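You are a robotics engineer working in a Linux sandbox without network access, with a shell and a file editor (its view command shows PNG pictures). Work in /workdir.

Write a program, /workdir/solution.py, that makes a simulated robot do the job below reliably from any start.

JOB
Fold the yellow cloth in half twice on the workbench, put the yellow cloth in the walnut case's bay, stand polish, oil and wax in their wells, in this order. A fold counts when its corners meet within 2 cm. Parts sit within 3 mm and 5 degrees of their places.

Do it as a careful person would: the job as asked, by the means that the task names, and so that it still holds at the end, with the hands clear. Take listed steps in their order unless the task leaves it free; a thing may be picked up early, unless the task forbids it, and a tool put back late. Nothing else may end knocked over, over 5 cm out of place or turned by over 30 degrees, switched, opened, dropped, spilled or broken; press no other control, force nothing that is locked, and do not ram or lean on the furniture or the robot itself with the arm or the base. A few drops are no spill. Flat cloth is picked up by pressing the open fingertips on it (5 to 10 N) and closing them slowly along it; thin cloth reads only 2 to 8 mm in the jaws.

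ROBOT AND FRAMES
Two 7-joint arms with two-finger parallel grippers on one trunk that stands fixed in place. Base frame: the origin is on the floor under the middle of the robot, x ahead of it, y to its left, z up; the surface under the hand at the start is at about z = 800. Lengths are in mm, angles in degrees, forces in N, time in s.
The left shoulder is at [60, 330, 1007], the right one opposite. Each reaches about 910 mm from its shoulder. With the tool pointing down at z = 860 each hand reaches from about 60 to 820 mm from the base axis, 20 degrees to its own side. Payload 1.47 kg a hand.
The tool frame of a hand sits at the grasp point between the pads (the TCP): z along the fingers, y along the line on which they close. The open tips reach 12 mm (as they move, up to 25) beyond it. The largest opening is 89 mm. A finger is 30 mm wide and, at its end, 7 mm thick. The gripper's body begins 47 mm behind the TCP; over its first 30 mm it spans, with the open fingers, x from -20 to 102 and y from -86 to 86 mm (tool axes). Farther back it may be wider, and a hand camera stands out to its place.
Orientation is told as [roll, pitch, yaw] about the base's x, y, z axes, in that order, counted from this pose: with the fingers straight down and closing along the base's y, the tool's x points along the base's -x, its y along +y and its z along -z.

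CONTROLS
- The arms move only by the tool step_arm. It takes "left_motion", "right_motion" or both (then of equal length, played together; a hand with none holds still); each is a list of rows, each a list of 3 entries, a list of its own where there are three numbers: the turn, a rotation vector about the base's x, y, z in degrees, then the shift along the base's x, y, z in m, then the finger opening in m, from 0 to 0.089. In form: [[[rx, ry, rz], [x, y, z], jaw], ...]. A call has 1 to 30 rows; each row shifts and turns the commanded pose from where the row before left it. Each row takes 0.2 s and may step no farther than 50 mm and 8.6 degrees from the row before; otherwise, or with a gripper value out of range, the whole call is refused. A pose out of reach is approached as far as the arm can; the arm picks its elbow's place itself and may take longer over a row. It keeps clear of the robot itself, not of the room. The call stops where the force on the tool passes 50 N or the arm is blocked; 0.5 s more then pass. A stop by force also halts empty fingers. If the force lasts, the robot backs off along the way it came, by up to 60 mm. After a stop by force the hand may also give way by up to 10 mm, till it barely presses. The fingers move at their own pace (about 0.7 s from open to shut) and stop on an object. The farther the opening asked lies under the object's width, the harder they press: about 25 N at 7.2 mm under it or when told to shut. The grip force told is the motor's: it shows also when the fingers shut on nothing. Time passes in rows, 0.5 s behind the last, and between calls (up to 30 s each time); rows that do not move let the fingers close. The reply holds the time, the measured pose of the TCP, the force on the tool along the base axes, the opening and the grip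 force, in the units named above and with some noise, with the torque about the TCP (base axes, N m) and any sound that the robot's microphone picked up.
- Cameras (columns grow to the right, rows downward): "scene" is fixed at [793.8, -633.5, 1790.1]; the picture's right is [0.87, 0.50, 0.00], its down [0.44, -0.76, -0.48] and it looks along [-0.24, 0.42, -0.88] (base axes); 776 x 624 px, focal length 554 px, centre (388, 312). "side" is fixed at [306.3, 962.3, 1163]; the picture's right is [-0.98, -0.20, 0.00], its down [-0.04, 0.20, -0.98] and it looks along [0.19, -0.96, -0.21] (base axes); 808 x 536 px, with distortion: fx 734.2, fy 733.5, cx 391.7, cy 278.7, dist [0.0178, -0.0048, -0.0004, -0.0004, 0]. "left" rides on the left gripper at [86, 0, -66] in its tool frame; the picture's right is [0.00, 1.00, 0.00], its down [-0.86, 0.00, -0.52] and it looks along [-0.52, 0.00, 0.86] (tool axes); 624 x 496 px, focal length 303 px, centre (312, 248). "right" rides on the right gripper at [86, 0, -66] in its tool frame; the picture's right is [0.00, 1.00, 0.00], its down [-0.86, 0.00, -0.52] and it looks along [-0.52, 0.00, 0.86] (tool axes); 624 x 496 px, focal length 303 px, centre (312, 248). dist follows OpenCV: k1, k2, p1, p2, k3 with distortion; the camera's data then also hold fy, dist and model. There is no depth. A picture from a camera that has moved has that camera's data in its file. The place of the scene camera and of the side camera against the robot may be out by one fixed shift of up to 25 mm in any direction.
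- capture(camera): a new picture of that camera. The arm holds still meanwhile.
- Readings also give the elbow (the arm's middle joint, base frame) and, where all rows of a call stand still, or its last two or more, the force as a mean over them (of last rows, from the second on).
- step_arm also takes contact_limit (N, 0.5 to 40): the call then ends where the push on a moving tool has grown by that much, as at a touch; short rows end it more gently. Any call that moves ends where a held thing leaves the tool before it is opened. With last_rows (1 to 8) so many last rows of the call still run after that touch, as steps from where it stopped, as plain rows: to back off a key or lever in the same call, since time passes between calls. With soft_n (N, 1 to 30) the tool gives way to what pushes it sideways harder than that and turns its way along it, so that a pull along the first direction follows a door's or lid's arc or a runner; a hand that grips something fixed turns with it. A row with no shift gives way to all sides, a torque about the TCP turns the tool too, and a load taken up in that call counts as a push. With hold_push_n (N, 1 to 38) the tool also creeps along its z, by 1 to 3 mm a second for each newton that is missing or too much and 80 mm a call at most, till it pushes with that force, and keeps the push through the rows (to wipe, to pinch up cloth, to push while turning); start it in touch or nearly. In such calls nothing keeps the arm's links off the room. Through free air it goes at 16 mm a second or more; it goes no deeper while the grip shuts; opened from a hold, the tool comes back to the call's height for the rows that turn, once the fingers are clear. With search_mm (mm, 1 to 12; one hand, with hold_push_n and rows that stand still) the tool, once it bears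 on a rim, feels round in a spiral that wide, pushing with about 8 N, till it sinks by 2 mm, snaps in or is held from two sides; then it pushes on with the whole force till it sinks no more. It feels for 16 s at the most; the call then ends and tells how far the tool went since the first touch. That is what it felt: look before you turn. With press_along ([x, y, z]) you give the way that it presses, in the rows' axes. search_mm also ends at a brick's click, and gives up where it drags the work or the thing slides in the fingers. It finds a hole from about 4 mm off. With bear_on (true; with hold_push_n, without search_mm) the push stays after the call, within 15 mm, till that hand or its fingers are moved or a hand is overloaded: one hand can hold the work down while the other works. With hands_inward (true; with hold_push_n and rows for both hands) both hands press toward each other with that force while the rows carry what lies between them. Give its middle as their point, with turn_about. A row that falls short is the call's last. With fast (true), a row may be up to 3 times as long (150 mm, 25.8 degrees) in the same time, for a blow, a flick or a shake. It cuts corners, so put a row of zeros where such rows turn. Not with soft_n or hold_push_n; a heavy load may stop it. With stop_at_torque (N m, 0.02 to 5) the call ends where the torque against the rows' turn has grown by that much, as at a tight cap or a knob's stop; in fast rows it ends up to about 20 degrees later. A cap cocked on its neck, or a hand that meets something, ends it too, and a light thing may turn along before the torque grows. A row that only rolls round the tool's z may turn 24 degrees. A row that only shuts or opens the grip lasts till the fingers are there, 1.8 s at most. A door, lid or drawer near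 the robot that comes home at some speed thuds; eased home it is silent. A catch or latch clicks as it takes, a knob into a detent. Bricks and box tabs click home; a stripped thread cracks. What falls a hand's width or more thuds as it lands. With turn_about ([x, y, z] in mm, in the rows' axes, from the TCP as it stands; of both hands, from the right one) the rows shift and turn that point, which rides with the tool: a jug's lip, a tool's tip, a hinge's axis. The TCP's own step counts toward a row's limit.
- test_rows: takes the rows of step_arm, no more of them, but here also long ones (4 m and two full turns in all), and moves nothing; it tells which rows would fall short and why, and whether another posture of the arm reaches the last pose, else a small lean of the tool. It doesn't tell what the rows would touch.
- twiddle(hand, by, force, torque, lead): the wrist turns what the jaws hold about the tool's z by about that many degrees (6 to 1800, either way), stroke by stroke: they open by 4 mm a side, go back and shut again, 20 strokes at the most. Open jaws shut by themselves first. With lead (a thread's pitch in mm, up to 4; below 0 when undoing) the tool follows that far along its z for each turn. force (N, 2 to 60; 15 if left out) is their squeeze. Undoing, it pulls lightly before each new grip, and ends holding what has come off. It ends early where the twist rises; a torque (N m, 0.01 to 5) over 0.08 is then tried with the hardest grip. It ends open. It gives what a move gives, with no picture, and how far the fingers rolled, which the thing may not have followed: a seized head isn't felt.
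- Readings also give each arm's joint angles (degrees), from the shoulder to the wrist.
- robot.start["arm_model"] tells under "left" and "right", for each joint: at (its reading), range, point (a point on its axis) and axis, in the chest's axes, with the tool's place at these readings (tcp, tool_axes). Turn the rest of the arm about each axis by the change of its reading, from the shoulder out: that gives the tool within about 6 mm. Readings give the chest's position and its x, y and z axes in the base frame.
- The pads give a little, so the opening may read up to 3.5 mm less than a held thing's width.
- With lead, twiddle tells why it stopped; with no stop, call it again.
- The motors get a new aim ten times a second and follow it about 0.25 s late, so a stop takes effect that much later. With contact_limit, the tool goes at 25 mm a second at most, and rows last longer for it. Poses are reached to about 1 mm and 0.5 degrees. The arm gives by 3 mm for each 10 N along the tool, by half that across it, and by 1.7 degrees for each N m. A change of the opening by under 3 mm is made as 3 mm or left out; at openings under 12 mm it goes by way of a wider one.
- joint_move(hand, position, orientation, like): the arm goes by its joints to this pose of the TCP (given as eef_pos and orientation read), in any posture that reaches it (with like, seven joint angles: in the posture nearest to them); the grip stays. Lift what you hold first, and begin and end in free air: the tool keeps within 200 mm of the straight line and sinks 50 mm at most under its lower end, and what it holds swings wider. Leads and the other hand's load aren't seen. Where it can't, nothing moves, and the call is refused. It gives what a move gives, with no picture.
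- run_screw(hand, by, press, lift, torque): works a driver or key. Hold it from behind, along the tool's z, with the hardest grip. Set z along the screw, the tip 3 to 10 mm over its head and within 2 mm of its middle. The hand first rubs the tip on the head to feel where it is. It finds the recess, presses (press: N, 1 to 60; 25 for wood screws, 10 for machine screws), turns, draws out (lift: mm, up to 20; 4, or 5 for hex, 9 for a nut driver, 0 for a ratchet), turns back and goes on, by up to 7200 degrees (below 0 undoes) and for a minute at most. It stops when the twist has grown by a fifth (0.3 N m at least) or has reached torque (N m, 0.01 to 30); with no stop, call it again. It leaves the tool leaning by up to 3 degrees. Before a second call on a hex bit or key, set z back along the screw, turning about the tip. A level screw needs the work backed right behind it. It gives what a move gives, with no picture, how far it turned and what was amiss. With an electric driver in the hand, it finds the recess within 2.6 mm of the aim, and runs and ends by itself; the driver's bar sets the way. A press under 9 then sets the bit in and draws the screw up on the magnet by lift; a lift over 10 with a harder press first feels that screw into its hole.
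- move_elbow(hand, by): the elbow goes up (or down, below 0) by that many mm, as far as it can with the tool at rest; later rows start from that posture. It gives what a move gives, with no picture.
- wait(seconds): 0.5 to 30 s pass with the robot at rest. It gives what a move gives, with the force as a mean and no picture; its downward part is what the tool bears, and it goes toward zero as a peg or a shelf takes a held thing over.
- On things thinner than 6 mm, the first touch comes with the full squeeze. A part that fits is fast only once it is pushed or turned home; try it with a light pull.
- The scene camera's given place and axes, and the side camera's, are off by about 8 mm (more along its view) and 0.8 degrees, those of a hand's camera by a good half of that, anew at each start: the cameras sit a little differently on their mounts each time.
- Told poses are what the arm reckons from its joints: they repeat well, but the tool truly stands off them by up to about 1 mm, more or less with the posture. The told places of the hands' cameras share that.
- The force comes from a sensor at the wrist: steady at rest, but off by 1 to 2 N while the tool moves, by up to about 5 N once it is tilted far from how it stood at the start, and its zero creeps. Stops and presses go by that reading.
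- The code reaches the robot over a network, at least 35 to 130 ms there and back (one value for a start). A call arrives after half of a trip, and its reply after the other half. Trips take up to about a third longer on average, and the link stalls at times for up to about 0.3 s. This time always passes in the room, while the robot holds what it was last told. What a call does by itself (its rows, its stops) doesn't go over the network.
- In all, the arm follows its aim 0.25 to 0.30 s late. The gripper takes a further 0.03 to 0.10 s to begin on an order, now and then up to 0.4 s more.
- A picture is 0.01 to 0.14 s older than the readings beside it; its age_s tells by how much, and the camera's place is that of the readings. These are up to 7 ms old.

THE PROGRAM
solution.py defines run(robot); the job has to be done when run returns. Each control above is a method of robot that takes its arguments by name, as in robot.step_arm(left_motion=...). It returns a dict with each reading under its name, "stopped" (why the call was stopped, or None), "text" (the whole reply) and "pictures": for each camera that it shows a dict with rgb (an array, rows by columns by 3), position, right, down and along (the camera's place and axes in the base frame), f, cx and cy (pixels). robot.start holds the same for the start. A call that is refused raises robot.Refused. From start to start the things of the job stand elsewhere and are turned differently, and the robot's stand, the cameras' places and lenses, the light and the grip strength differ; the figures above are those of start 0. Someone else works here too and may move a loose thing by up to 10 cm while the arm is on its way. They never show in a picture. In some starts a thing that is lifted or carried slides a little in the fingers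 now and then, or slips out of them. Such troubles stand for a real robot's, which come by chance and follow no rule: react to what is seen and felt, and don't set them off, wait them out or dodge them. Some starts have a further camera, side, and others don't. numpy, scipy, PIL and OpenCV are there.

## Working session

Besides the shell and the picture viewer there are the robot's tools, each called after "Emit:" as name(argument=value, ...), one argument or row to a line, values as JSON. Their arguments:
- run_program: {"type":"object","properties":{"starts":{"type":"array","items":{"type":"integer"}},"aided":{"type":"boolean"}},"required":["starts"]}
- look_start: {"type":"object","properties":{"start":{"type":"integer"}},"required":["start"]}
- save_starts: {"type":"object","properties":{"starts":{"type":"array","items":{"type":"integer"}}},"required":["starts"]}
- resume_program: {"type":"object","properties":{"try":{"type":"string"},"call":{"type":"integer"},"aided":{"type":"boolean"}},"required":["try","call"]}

Start 0 reads:
time: 0.0
left_eef_pos: [497.3, 70.8, 1136.0]
left_orientation: [0.0, 0.0, -0.1]
left_force: [0.0, 0.0, 0.0]
left_wrist_torque: [0.0, 0.0, 0.0]
left_gripper_width: 88.7
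left_grasp_force: 0.0
left_joint angles: [9.3, 8.8, 24.3, 79.2, -3.6, 92.7, -146.9]
left_elbow: [148.0, 294.3, 1289.1]
right_eef_pos: [444.7, -461.4, 1065.5]
right_orientation: [-0.1, 0.0, -0.1]
right_force: [0.0, 0.0, 0.0]
right_wrist_torque: [0.0, 0.0, 0.0]
right_gripper_width: 88.7
right_grasp_force: 0.1
right_joint angles: [-62.8, -18.4, 37.4, 115.2, 11.2, 79.8, 151.2]
right_elbow: [64.1, -268.0, 1297.9]
chest position: [0.0, 0.0, 1007.0]
chest axes: [[1.0, 0.0, 0.0], [0.0, 1.0, 0.0], [0.0, 0.0, 1.0]]
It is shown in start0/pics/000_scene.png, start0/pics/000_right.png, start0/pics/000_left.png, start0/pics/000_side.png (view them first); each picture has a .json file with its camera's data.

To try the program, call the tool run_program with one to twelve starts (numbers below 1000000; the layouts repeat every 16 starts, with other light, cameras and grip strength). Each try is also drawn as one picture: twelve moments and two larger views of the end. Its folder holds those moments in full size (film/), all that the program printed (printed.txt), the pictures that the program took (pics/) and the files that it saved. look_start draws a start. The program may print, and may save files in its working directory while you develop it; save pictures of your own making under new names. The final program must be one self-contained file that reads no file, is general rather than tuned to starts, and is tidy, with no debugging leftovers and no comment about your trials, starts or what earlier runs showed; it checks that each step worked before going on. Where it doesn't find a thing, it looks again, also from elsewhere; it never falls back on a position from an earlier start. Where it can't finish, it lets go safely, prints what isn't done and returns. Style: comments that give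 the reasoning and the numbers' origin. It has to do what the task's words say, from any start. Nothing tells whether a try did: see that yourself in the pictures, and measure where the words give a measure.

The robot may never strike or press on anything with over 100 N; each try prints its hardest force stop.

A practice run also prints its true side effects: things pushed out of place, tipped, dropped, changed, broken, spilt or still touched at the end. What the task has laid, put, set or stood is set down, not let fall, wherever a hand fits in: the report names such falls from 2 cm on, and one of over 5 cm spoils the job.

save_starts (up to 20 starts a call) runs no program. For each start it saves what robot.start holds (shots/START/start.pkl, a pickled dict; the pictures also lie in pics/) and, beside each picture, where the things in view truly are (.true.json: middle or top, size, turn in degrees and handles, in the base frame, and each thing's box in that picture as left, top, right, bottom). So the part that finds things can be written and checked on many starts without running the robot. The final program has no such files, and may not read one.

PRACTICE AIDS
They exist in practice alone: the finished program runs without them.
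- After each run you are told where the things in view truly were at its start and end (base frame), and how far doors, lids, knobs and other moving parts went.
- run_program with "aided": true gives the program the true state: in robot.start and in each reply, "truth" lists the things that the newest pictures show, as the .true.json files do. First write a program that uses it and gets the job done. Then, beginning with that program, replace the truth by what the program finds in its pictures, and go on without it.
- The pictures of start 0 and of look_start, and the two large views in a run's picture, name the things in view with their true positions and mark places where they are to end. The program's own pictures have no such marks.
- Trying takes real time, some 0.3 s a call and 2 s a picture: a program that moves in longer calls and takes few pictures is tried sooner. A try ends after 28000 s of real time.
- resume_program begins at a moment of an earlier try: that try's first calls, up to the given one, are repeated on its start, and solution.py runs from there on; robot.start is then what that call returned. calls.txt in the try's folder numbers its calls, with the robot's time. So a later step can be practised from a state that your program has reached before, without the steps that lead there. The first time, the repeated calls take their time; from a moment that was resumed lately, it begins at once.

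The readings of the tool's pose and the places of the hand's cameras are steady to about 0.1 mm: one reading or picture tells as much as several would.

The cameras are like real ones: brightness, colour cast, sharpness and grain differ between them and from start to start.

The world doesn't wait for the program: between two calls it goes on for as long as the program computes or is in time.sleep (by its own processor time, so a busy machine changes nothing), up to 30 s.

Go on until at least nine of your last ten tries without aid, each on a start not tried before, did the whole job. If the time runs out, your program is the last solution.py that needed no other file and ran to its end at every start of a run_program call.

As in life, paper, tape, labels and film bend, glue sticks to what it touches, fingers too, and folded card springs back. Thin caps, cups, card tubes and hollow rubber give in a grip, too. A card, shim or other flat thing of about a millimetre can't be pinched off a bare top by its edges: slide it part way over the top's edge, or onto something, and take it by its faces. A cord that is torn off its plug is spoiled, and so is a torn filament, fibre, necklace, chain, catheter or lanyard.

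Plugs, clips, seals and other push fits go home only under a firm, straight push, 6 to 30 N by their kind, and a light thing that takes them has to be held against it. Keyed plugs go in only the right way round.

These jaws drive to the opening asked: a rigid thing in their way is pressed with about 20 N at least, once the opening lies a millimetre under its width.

```bash
cd /workdir; ls -laR . | head -60; nproc; free -g; python3 -V
```

```text
.:
total 16
drwxr-xr-x  4 agent agent 4096 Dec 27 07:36 .
drwxr-xr-x 22 root  root  4096 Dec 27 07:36 ..
drwxr-xr-x  2 agent agent 4096 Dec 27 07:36 pics
drwxr-xr-x  3 agent agent 4096 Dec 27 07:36 start0

./pics:
total 8
drwxr-xr-x 2 agent agent 4096 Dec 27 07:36 .
drwxr-xr-x 4 agent agent 4096 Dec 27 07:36 ..

./start0:
total 12
drwxr-xr-x 3 agent agent 4096 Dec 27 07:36 .
drwxr-xr-x 4 agent agent 4096 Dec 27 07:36 ..
drwxr-xr-x 2 agent agent 4096 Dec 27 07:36 pics

./start0/pics:
total 2328
drwxr-xr-x 2 agent agent   4096 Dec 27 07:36 .
drwxr-xr-x 3 agent agent   4096 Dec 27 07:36 ..
-rw-r--r-- 1 agent agent    188 Jan  1  1970 000_left.json
-rw-r--r-- 1 agent agent 432892 Jan  1  1970 000_left.png
-rw-r--r-- 1 agent agent    196 Jan  1  1970 000_right.json
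-rw-r--r-- 1 agent agent 393085 Jan  1  1970 000_right.png
-rw-r--r-- 1 agent agent    196 Jan  1  1970 000_scene.json
-rw-r--r-- 1 agent agent 829015 Jan  1  1970 000_scene.png
-rw-r--r-- 1 agent agent    273 Jan  1  1970 000_side.json
-rw-r--r-- 1 agent agent 699550 Jan  1  1970 000_side.png
2
               total        used        free      shared  buff/cache   available
Mem:               3           0           3           0           0           3
Swap:              0           0           0
Python 3.13.15
```

View /workdir/start0/pics/000_scene.png

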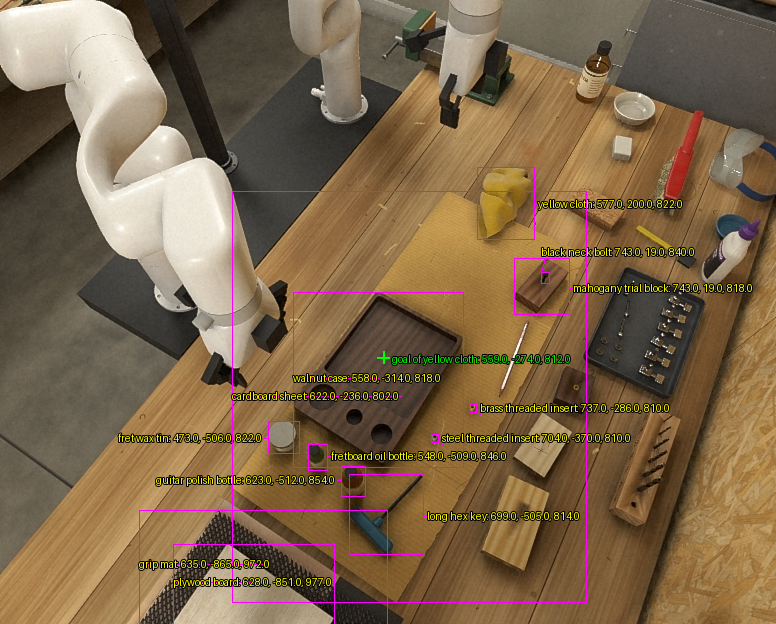

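View /workdir/start0/pics/000_right.png

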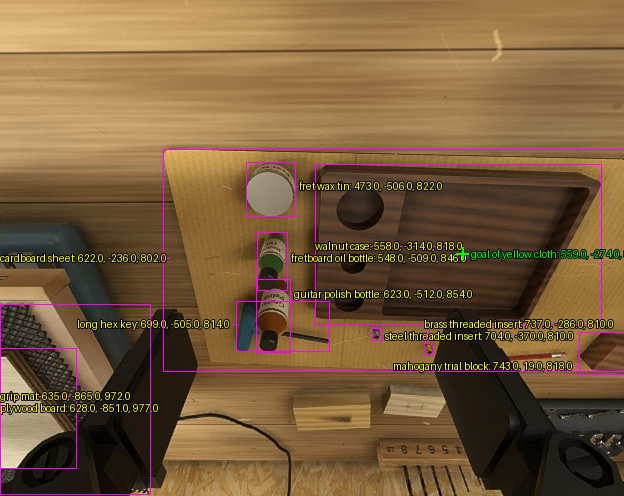

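View /workdir/start0/pics/000_left.png

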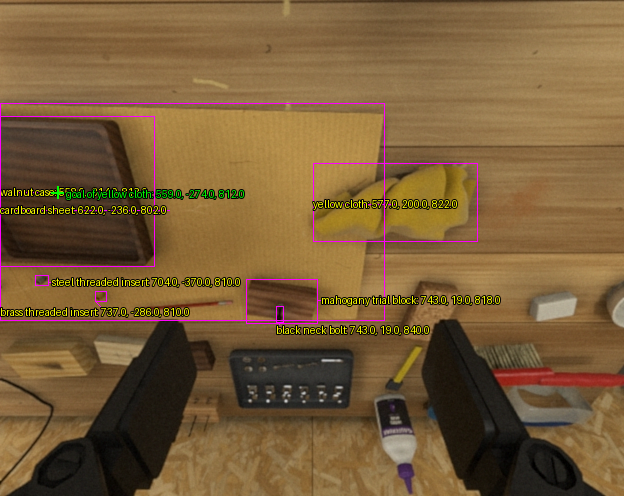

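View /workdir/start0/pics/000_side.png

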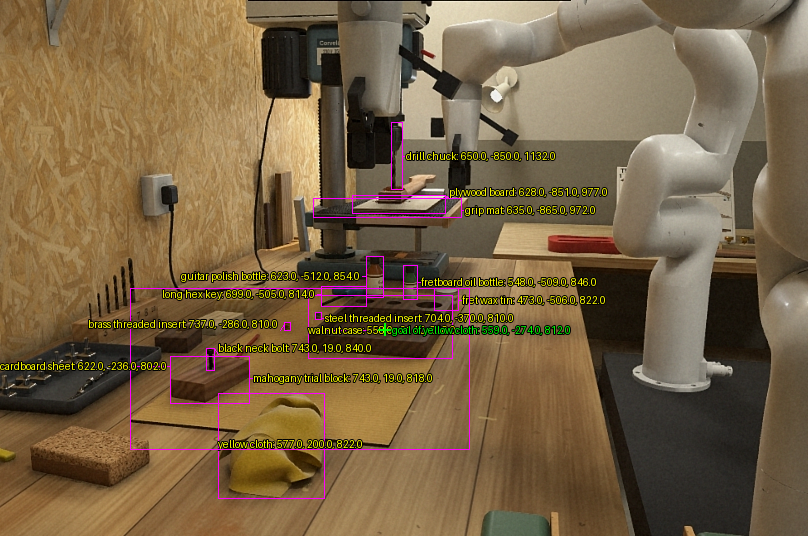

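Emit:
save_starts(
  starts=[0,1,2,3,4,5,6,7,8,9,10,11,12,13,14,15],
)

```text
shots/0: start.pkl, pics/000_scene.true.json, pics/000_right.true.json, pics/000_left.true.json, pics/000_side.true.json
shots/1: start.pkl, pics/000_scene.true.json, pics/000_right.true.json, pics/000_left.true.json, pics/000_side.true.json
shots/2: start.pkl, pics/000_scene.true.json, pics/000_right.true.json, pics/000_left.true.json, pics/000_side.true.json
shots/3: start.pkl, pics/000_scene.true.json, pics/000_right.true.json, pics/000_left.true.json, pics/000_side.true.json
shots/4: start.pkl, pics/000_scene.true.json, pics/000_right.true.json, pics/000_left.true.json, pics/000_side.true.json
shots/5: start.pkl, pics/000_scene.true.json, pics/000_right.true.json, pics/000_left.true.json, pics/000_side.true.json
shots/6: start.pkl, pics/000_scene.true.json, pics/000_right.true.json, pics/000_left.true.json, pics/000_side.true.json
shots/7: start.pkl, pics/000_scene.true.json, pics/000_right.true.json, pics/000_left.true.json, pics/000_side.true.json
shots/8: start.pkl, pics/000_scene.true.json, pics/000_right.true.json, pics/000_left.true.json, pics/000_side.true.json
shots/9: start.pkl, pics/000_scene.true.json, pics/000_right.true.json, pics/000_left.true.json, pics/000_side.true.json
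shots/10: start.pkl, pics/000_scene.true.json, pics/000_right.true.json, pics/000_left.true.json, pics/000_side.true.json
shots/11: start.pkl, pics/000_scene.true.json, pics/000_right.true.json, pics/000_left.true.json, pics/000_side.true.json
shots/12: start.pkl, pics/000_scene.true.json, pics/000_right.true.json, pics/000_left.true.json, pics/000_side.true.json
shots/13: start.pkl, pics/000_scene.true.json, pics/000_right.true.json, pics/000_left.true.json, pics/000_side.true.json
shots/14: start.pkl, pics/000_scene.true.json, pics/000_right.true.json, pics/000_left.true.json, pics/000_side.true.json
shots/15: start.pkl, pics/000_scene.true.json, pics/000_right.true.json, pics/000_left.true.json, pics/000_side.true.json
```

```bash
cd /workdir; cat start0/pics/*.json; pip list 2>/dev/null
```

```text
{"position": [411.3, 70.2, 1202.3], "right": [0.0008, 1.0, -0.0013], "down": [0.855, 0.0, 0.5186], "along": [0.5186, -0.0015, -0.855], "f": 302.7, "cx": 312.0, "cy": 248.0, "age_s": 0.116}{"position": [358.6, -460.2, 1132.3], "right": [0.0019, 1.0, -0.0021], "down": [0.8553, -0.0005, 0.5182], "along": [0.5182, -0.0028, -0.8553], "f": 302.7, "cx": 312.0, "cy": 248.0, "age_s": 0.112}{"position": [793.8, -633.5, 1790.1], "right": [0.8663, 0.4995, 0.0], "down": [0.4382, -0.7601, -0.4799], "along": [-0.2397, 0.4157, -0.8773], "f": 553.9, "cx": 388.0, "cy": 312.0, "age_s": 0.102}{"position": [306.3, 962.3, 1163.0], "right": [-0.98, -0.199, 0.0], "down": [-0.0416, 0.205, -0.9779], "along": [0.1945, -0.9583, -0.2092], "f": 734.2, "cx": 391.7, "cy": 278.7, "fy": 733.5, "dist": [0.0178, -0.0048, -0.0004, -0.0004, 0], "model": "radial", "age_s": 0.099}
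```

```bash
cd /workdir; ls shots/0 shots/0/pics; cat shots/0/pics/000_scene.true.json; python3 -c "
import pickle,numpy as np, cv2, scipy
print(np.__version__, cv2.__version__, scipy.__version__)
d=pickle.load(open('shots/0/start.pkl','rb'))
for k,v in d.items():
    if k=='pictures':
        for c,p in v.items(): print(c,{a:(b if a!='rgb' else b.shape) for a,b in p.items()})
    else: print(k,v)
"; python3 -c "import pkgutil; print([m.name for m in pkgutil.iter_modules() if 'site' in str(m.module_finder)])"; which gcc g++ cc clang
```

```text
shots/0:
pics
start.pkl

shots/0/pics:
000_left.json
000_left.png
000_left.true.json
000_right.json
000_right.png
000_right.true.json
000_scene.json
000_scene.png
000_scene.true.json
000_side.json
000_side.png
000_side.true.json
{"time_s": 0.0, "things": [{"name": "yellow cloth", "centre": [577.0, 200.0, 822.0], "corners": [[607.0, 81.0, 828.0], [599.0, 291.0, 803.0], [542.0, 296.0, 801.0], [578.0, 83.0, 806.0]], "top_z": 852.0, "own_corners": [[623.0, 234.0, 801.0], [542.0, 296.0, 801.0], [626.0, 258.0, 815.0], [552.0, 113.0, 805.0]], "lies_open": 0.21, "box": [477, 167, 534, 239]}, {"name": "workbench", "top": [460.0, -80.0, 802.0], "size": [1040.0, 520.0], "yaw": -90.0}, {"name": "walnut case's bay", "top": [559.0, -274.0, 812.0], "size": [190.0, 184.0], "yaw": -92.0}, {"name": "walnut case", "centre": [558.0, -314.0, 818.0], "size": [284.0, 200.0, 28.0], "yaw": -92.0, "tilt": 0, "foot_top_z": [804.0, 832.0], "box": [293, 292, 463, 467]}, {"name": "guitar polish bottle", "centre": [623.0, -512.0, 854.0], "size": [35.0, 35.0, 100.0], "yaw": -89.0, "tilt": 0, "foot_top_z": [804.0, 904.0], "box": [341, 466, 365, 496]}, {"name": "fretboard oil bottle", "centre": [548.0, -509.0, 846.0], "size": [27.0, 27.0, 85.0], "yaw": -86.0, "tilt":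 0, "foot_top_z": [804.0, 889.0], "box": [308, 444, 327, 470]}, {"name": "fret wax tin", "centre": [473.0, -506.0, 822.0], "size": [48.0, 48.0, 37.0], "yaw": -92.0, "tilt": 0, "foot_top_z": [804.0, 841.0], "box": [268, 421, 299, 453]}, {"name": "long hex key", "centre": [699.0, -505.0, 814.0], "size": [92.0, 20.0, 134.0], "yaw": -14.0, "tilt": 90, "foot_top_z": [804.0, 824.0], "box": [349, 474, 423, 554]}, {"name": "steel threaded insert", "centre": [704.0, -370.0, 810.0], "size": [12.0, 12.0, 13.0], "yaw": -72.0, "tilt": 0, "foot_top_z": [804.0, 817.0], "box": [431, 434, 438, 442]}, {"name": "black neck bolt", "centre": [743.0, 19.0, 840.0], "size": [10.0, 10.0, 41.0], "yaw": -100.0, "tilt": 0, "foot_top_z": [819.0, 860.0], "box": [541, 272, 549, 283]}, {"name": "cardboard sheet", "centre": [622.0, -236.0, 802.0], "size": [780.0, 350.0, 4.0], "yaw": -92.0, "tilt": 0, "foot_top_z": [800.0, 804.0], "box": [232, 191, 586, 602]}, {"name": "mahogany trial block", "centre": [743.0, 19.0, 818.0], "size": [110.0, 56.0, 27.0], "yaw": -100.0, "tilt": 0, "foot_top_z": [804.0, 831.0], "box": [514, 258, 569, 314]}, {"name": "brass threaded insert", "centre": [737.0, -286.0, 810.0], "size": [12.0, 12.0, 13.0], "yaw": -72.0, "tilt": 0, "foot_top_z": [804.0, 817.0], "box": [469, 404, 476, 412]}, {"name": "plywood board", "centre": [628.0, -851.0, 977.0], "size": [323.0, 172.0, 9.0], "yaw": -90.0, "tilt": 0, "foot_top_z": [973.0, 982.0], "box": [173, 544, 334, 624]}, {"name": "drill chuck", "centre": [650.0, -850.0, 1132.0], "moves": "turns", "axis": [0.0, 0.0, -1.0], "pivot": [650.0, -850.0, 1139.0], "now": -0.2, "shut_open": [0.0, 360.0]}, {"name": "grip mat", "centre": [635.0, -865.0, 972.0], "corners": [[710.0, -1073.0, 972.0], [800.0, -660.0, 972.0], [502.0, -660.0, 972.0], [502.0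, -1061.0, 972.0]], "top_z": 972.0, "own_corners": [[502.0, -660.0, 972.0], [502.0, -1061.0, 972.0], [710.0, -1073.0, 972.0], [800.0, -660.0, 972.0]], "lies_open": 1.0, "box": [139, 510, 387, 624]}]}2.3.5 4.12.0 1.16.1
stopped None
text time: 0.0
left_eef_pos: [497.3, 70.8, 1136.0]
left_orientation: [0.0, 0.0, -0.1]
left_force: [0.0, 0.0, 0.0]
left_wrist_torque: [0.0, 0.0, 0.0]
left_gripper_width: 88.7
left_grasp_force: 0.0
left_joint angles: [9.3, 8.8, 24.3, 79.2, -3.6, 92.7, -146.9]
left_elbow: [148.0, 294.3, 1289.1]
right_eef_pos: [444.7, -461.4, 1065.5]
right_orientation: [-0.1, 0.0, -0.1]
right_force: [0.0, 0.0, 0.0]
right_wrist_torque: [0.0, 0.0, 0.0]
right_gripper_width: 88.7
right_grasp_force: 0.1
right_joint angles: [-62.8, -18.4, 37.4, 115.2, 11.2, 79.8, 151.2]
right_elbow: [64.1, -268.0, 1297.9]
chest position: [0.0, 0.0, 1007.0]
chest axes: [[1.0, 0.0, 0.0], [0.0, 1.0, 0.0], [0.0, 0.0, 1.0]]
time 0.0
left_eef_pos [497.3, 70.8, 1136.0]
left_orientation [0.0, 0.0, -0.1]
left_force [0.0, 0.0, 0.0]
left_wrist_torque [0.0, 0.0, 0.0]
left_gripper_width 88.7
left_grasp_force 0.0
left_joint angles [9.3, 8.8, 24.3, 79.2, -3.6, 92.7, -146.9]
left_elbow [148.0, 294.3, 1289.1]
right_eef_pos [444.7, -461.4, 1065.5]
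right_orientation [-0.1, 0.0, -0.1]
right_force [0.0, 0.0, 0.0]
right_wrist_torque [0.0, 0.0, 0.0]
right_gripper_width 88.7
right_grasp_force 0.1
right_joint angles [-62.8, -18.4, 37.4, 115.2, 11.2, 79.8, 151.2]
right_elbow [64.1, -268.0, 1297.9]
chest position [0.0, 0.0, 1007.0]
chest axes [[1.0, 0.0, 0.0], [0.0, 1.0, 0.0], [0.0, 0.0, 1.0]]
scene {'position': array([ 793.8, -633.5, 1790.1]), 'right': array([0.8663, 0.4995, 0.    ]), 'down': array([ 0.4382, -0.7601, -0.4799]), 'along': array([-0.2397,  0.4157, -0.8773]), 'f': 553.9, 'cx': 388.0, 'cy': 312.0, 'age_s': 0.102, 'rgb': (624, 776, 3)}
right {'position': array([ 358.6, -460.2, 1132.3]), 'right': array([ 0.0019,  1.    , -0.0021]), 'down': array([ 8.553e-01, -5.000e-04,  5.182e-01]), 'along': array([ 0.5182, -0.0028, -0.8553]), 'f': 302.7, 'cx': 312.0, 'cy': 248.0, 'age_s': 0.112, 'rgb': (496, 624, 3)}
left {'position': array([ 411.3,   70.2, 1202.3]), 'right': array([ 8.0e-04,  1.0e+00, -1.3e-03]), 'down': array([0.855 , 0.    , 0.5186]), 'along': array([ 0.5186, -0.0015, -0.855 ]), 'f': 302.7, 'cx': 312.0, 'cy': 248.0, 'age_s': 0.116, 'rgb': (496, 624, 3)}
side {'position': array([ 306.3,  962.3, 1163. ]), 'right': array([-0.98 , -0.199,  0.   ]), 'down': array([-0.0416,  0.205 , -0.9779]), 'along': array([ 0.1945, -0.9583, -0.2092]), 'f': 734.2, 'cx': 391.7, 'cy': 278.7, 'fy': 733.5, 'dist': array([ 0.0178, -0.0048, -0.0004, -0.0004,  0.    ]), 'model': 'radial', 'age_s': 0.099, 'rgb': (536, 808, 3)}
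arm_model {'left': {'at': [9.3, 8.83, 24.31, 79.2, -3.62, 92.72, -146.87], 'range': [[-175.0, 175.0], [-116.0, 118.0], [-175.0, 175.0], [-3.0, 181.0], [-175.0, 175.0], [-95.0, 178.0], [-175.0, 175.0]], 'point': [[60.0, 330.0, 0.0], [60.0, 330.0, 0.0], [104.4, 322.7, 289.5], [147.6, 293.8, 282.2], [433.5, 112.6, 375.8], [433.5, 112.6, 375.8], [497.1, 71.0, 278.8]], 'axis': [[0.0, 0.0, -1.0], [0.1616, 0.9869, 0.0], [-0.1515, 0.0248, -0.9881], [0.5488, 0.8336, -0.0632], [-0.836, 0.5467, -0.0477], [0.5473, 0.8369, -0.0001], [-0.0002, 0.0003, 1.0]], 'slides': [False, False, False, False, False, False, False], 'tcp': [497.1, 71.0, 129.0], 'tool_axes': [[-1.0, 0.0009, -0.0002], [0.0009, 1.0, -0.0003], [0.0002, -0.0003, -1.0]]}, 'right': {'at': [-62.8, -18.4, 37.35, 115.19, 11.15, 79.81, 151.21], 'range': [[-175.0, 175.0], [-116.0, 118.0], [-175.0, 175.0], [-3.0, 181.0], [-175.0, 175.0], [-95.0, 178.0], [-175.0, 175.0]], 'point': [[60.0, -330.0, 0.0], [60.0, -330.0, 0.0], [17.7, -247.8, 278.0], [64.2, -268.4, 291.2], [378.4, -424.6, 305.4], [378.4, -424.6, 305.4], [444.9, -461.4, 208.4]], 'axis': [[0.0, 0.0, 1.0], [0.8894, 0.4571, 0.0], [-0.1443, 0.2807, 0.9489], [0.4438, 0.8754, -0.1915], [0.8617, -0.4756, -0.1769], [0.483, 0.8756, -0.0011], [-0.0005, -0.001, -1.0]], 'slides': [False, False, False, False, False, False, False], 'tcp': [444.8, -461.6, 58.6], 'tool_axes': [[-1.0, 0.0016, 0.0005], [0.0016, 1.0, -0.001], [-0.0005, -0.001, -1.0]]}}
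['OpenGL', 'PIL', 'absl', 'etils', 'fsspec', 'glfw', 'importlib_resources', 'mujoco', 'numpy', 'scipy', 'typing_extensions', 'zipp']which: no gcc in (/usr/local/sbin:/usr/local/bin:/usr/sbin:/usr/bin:/sbin:/bin)
which: no g++ in (/usr/local/sbin:/usr/local/bin:/usr/sbin:/usr/bin:/sbin:/bin)
which: no cc in (/usr/local/sbin:/usr/local/bin:/usr/sbin:/usr/bin:/sbin:/bin)
which: no clang in (/usr/local/sbin:/usr/local/bin:/usr/sbin:/usr/bin:/sbin:/bin)
```

```bash
cd /workdir; mkdir -p v; cat > mont.py <<'E'
import sys,cv2,numpy as np
def mont(ims,cols,out,scale=1.0,labels=None):
    h=max(i.shape[0] for i in ims); w=max(i.shape[1] for i in ims)
    rows=(len(ims)+cols-1)//cols
    M=np.zeros((rows*h,cols*w,3),np.uint8)
    for k,i in enumerate(ims):
        if i.ndim==2: i=cv2.cvtColor(i,cv2.COLOR_GRAY2BGR)
        i=i.copy()
        if labels: cv2.putText(i,str(labels[k]),(5,22),0,0.7,(255,255,255),2)
        M[k//cols*h:k//cols*h+i.shape[0],k%cols*w:k%cols*w+i.shape[1]]=i
    if scale!=1: M=cv2.resize(M,None,fx=scale,fy=scale,interpolation=cv2.INTER_AREA if scale<1 else cv2.INTER_CUBIC)
    cv2.imwrite(out,M)
if __name__=='__main__':
    out=sys.argv[1]; cols=int(sys.argv[2]); sc=float(sys.argv[3]); fs=sys.argv[4:]
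    mont([cv2.imread(f) for f in fs],cols,out,sc,[f.split('/')[-1][:-4] for f in fs])
E
python3 -c "
from mont import *
mont([cv2.imread(f'shots/{i}/pics/000_scene.png') for i in range(16)],4,'v/scene.png',0.62,list(range(16)))
mont([cv2.imread(f'shots/{i}/pics/000_left.png') for i in range(16)],4,'v/left.png',0.75,list(range(16)))
mont([cv2.imread(f'shots/{i}/pics/000_right.png') for i in range(16)],4,'v/right.png',0.75,list(range(16)))
"
```

```text
(no output)
```

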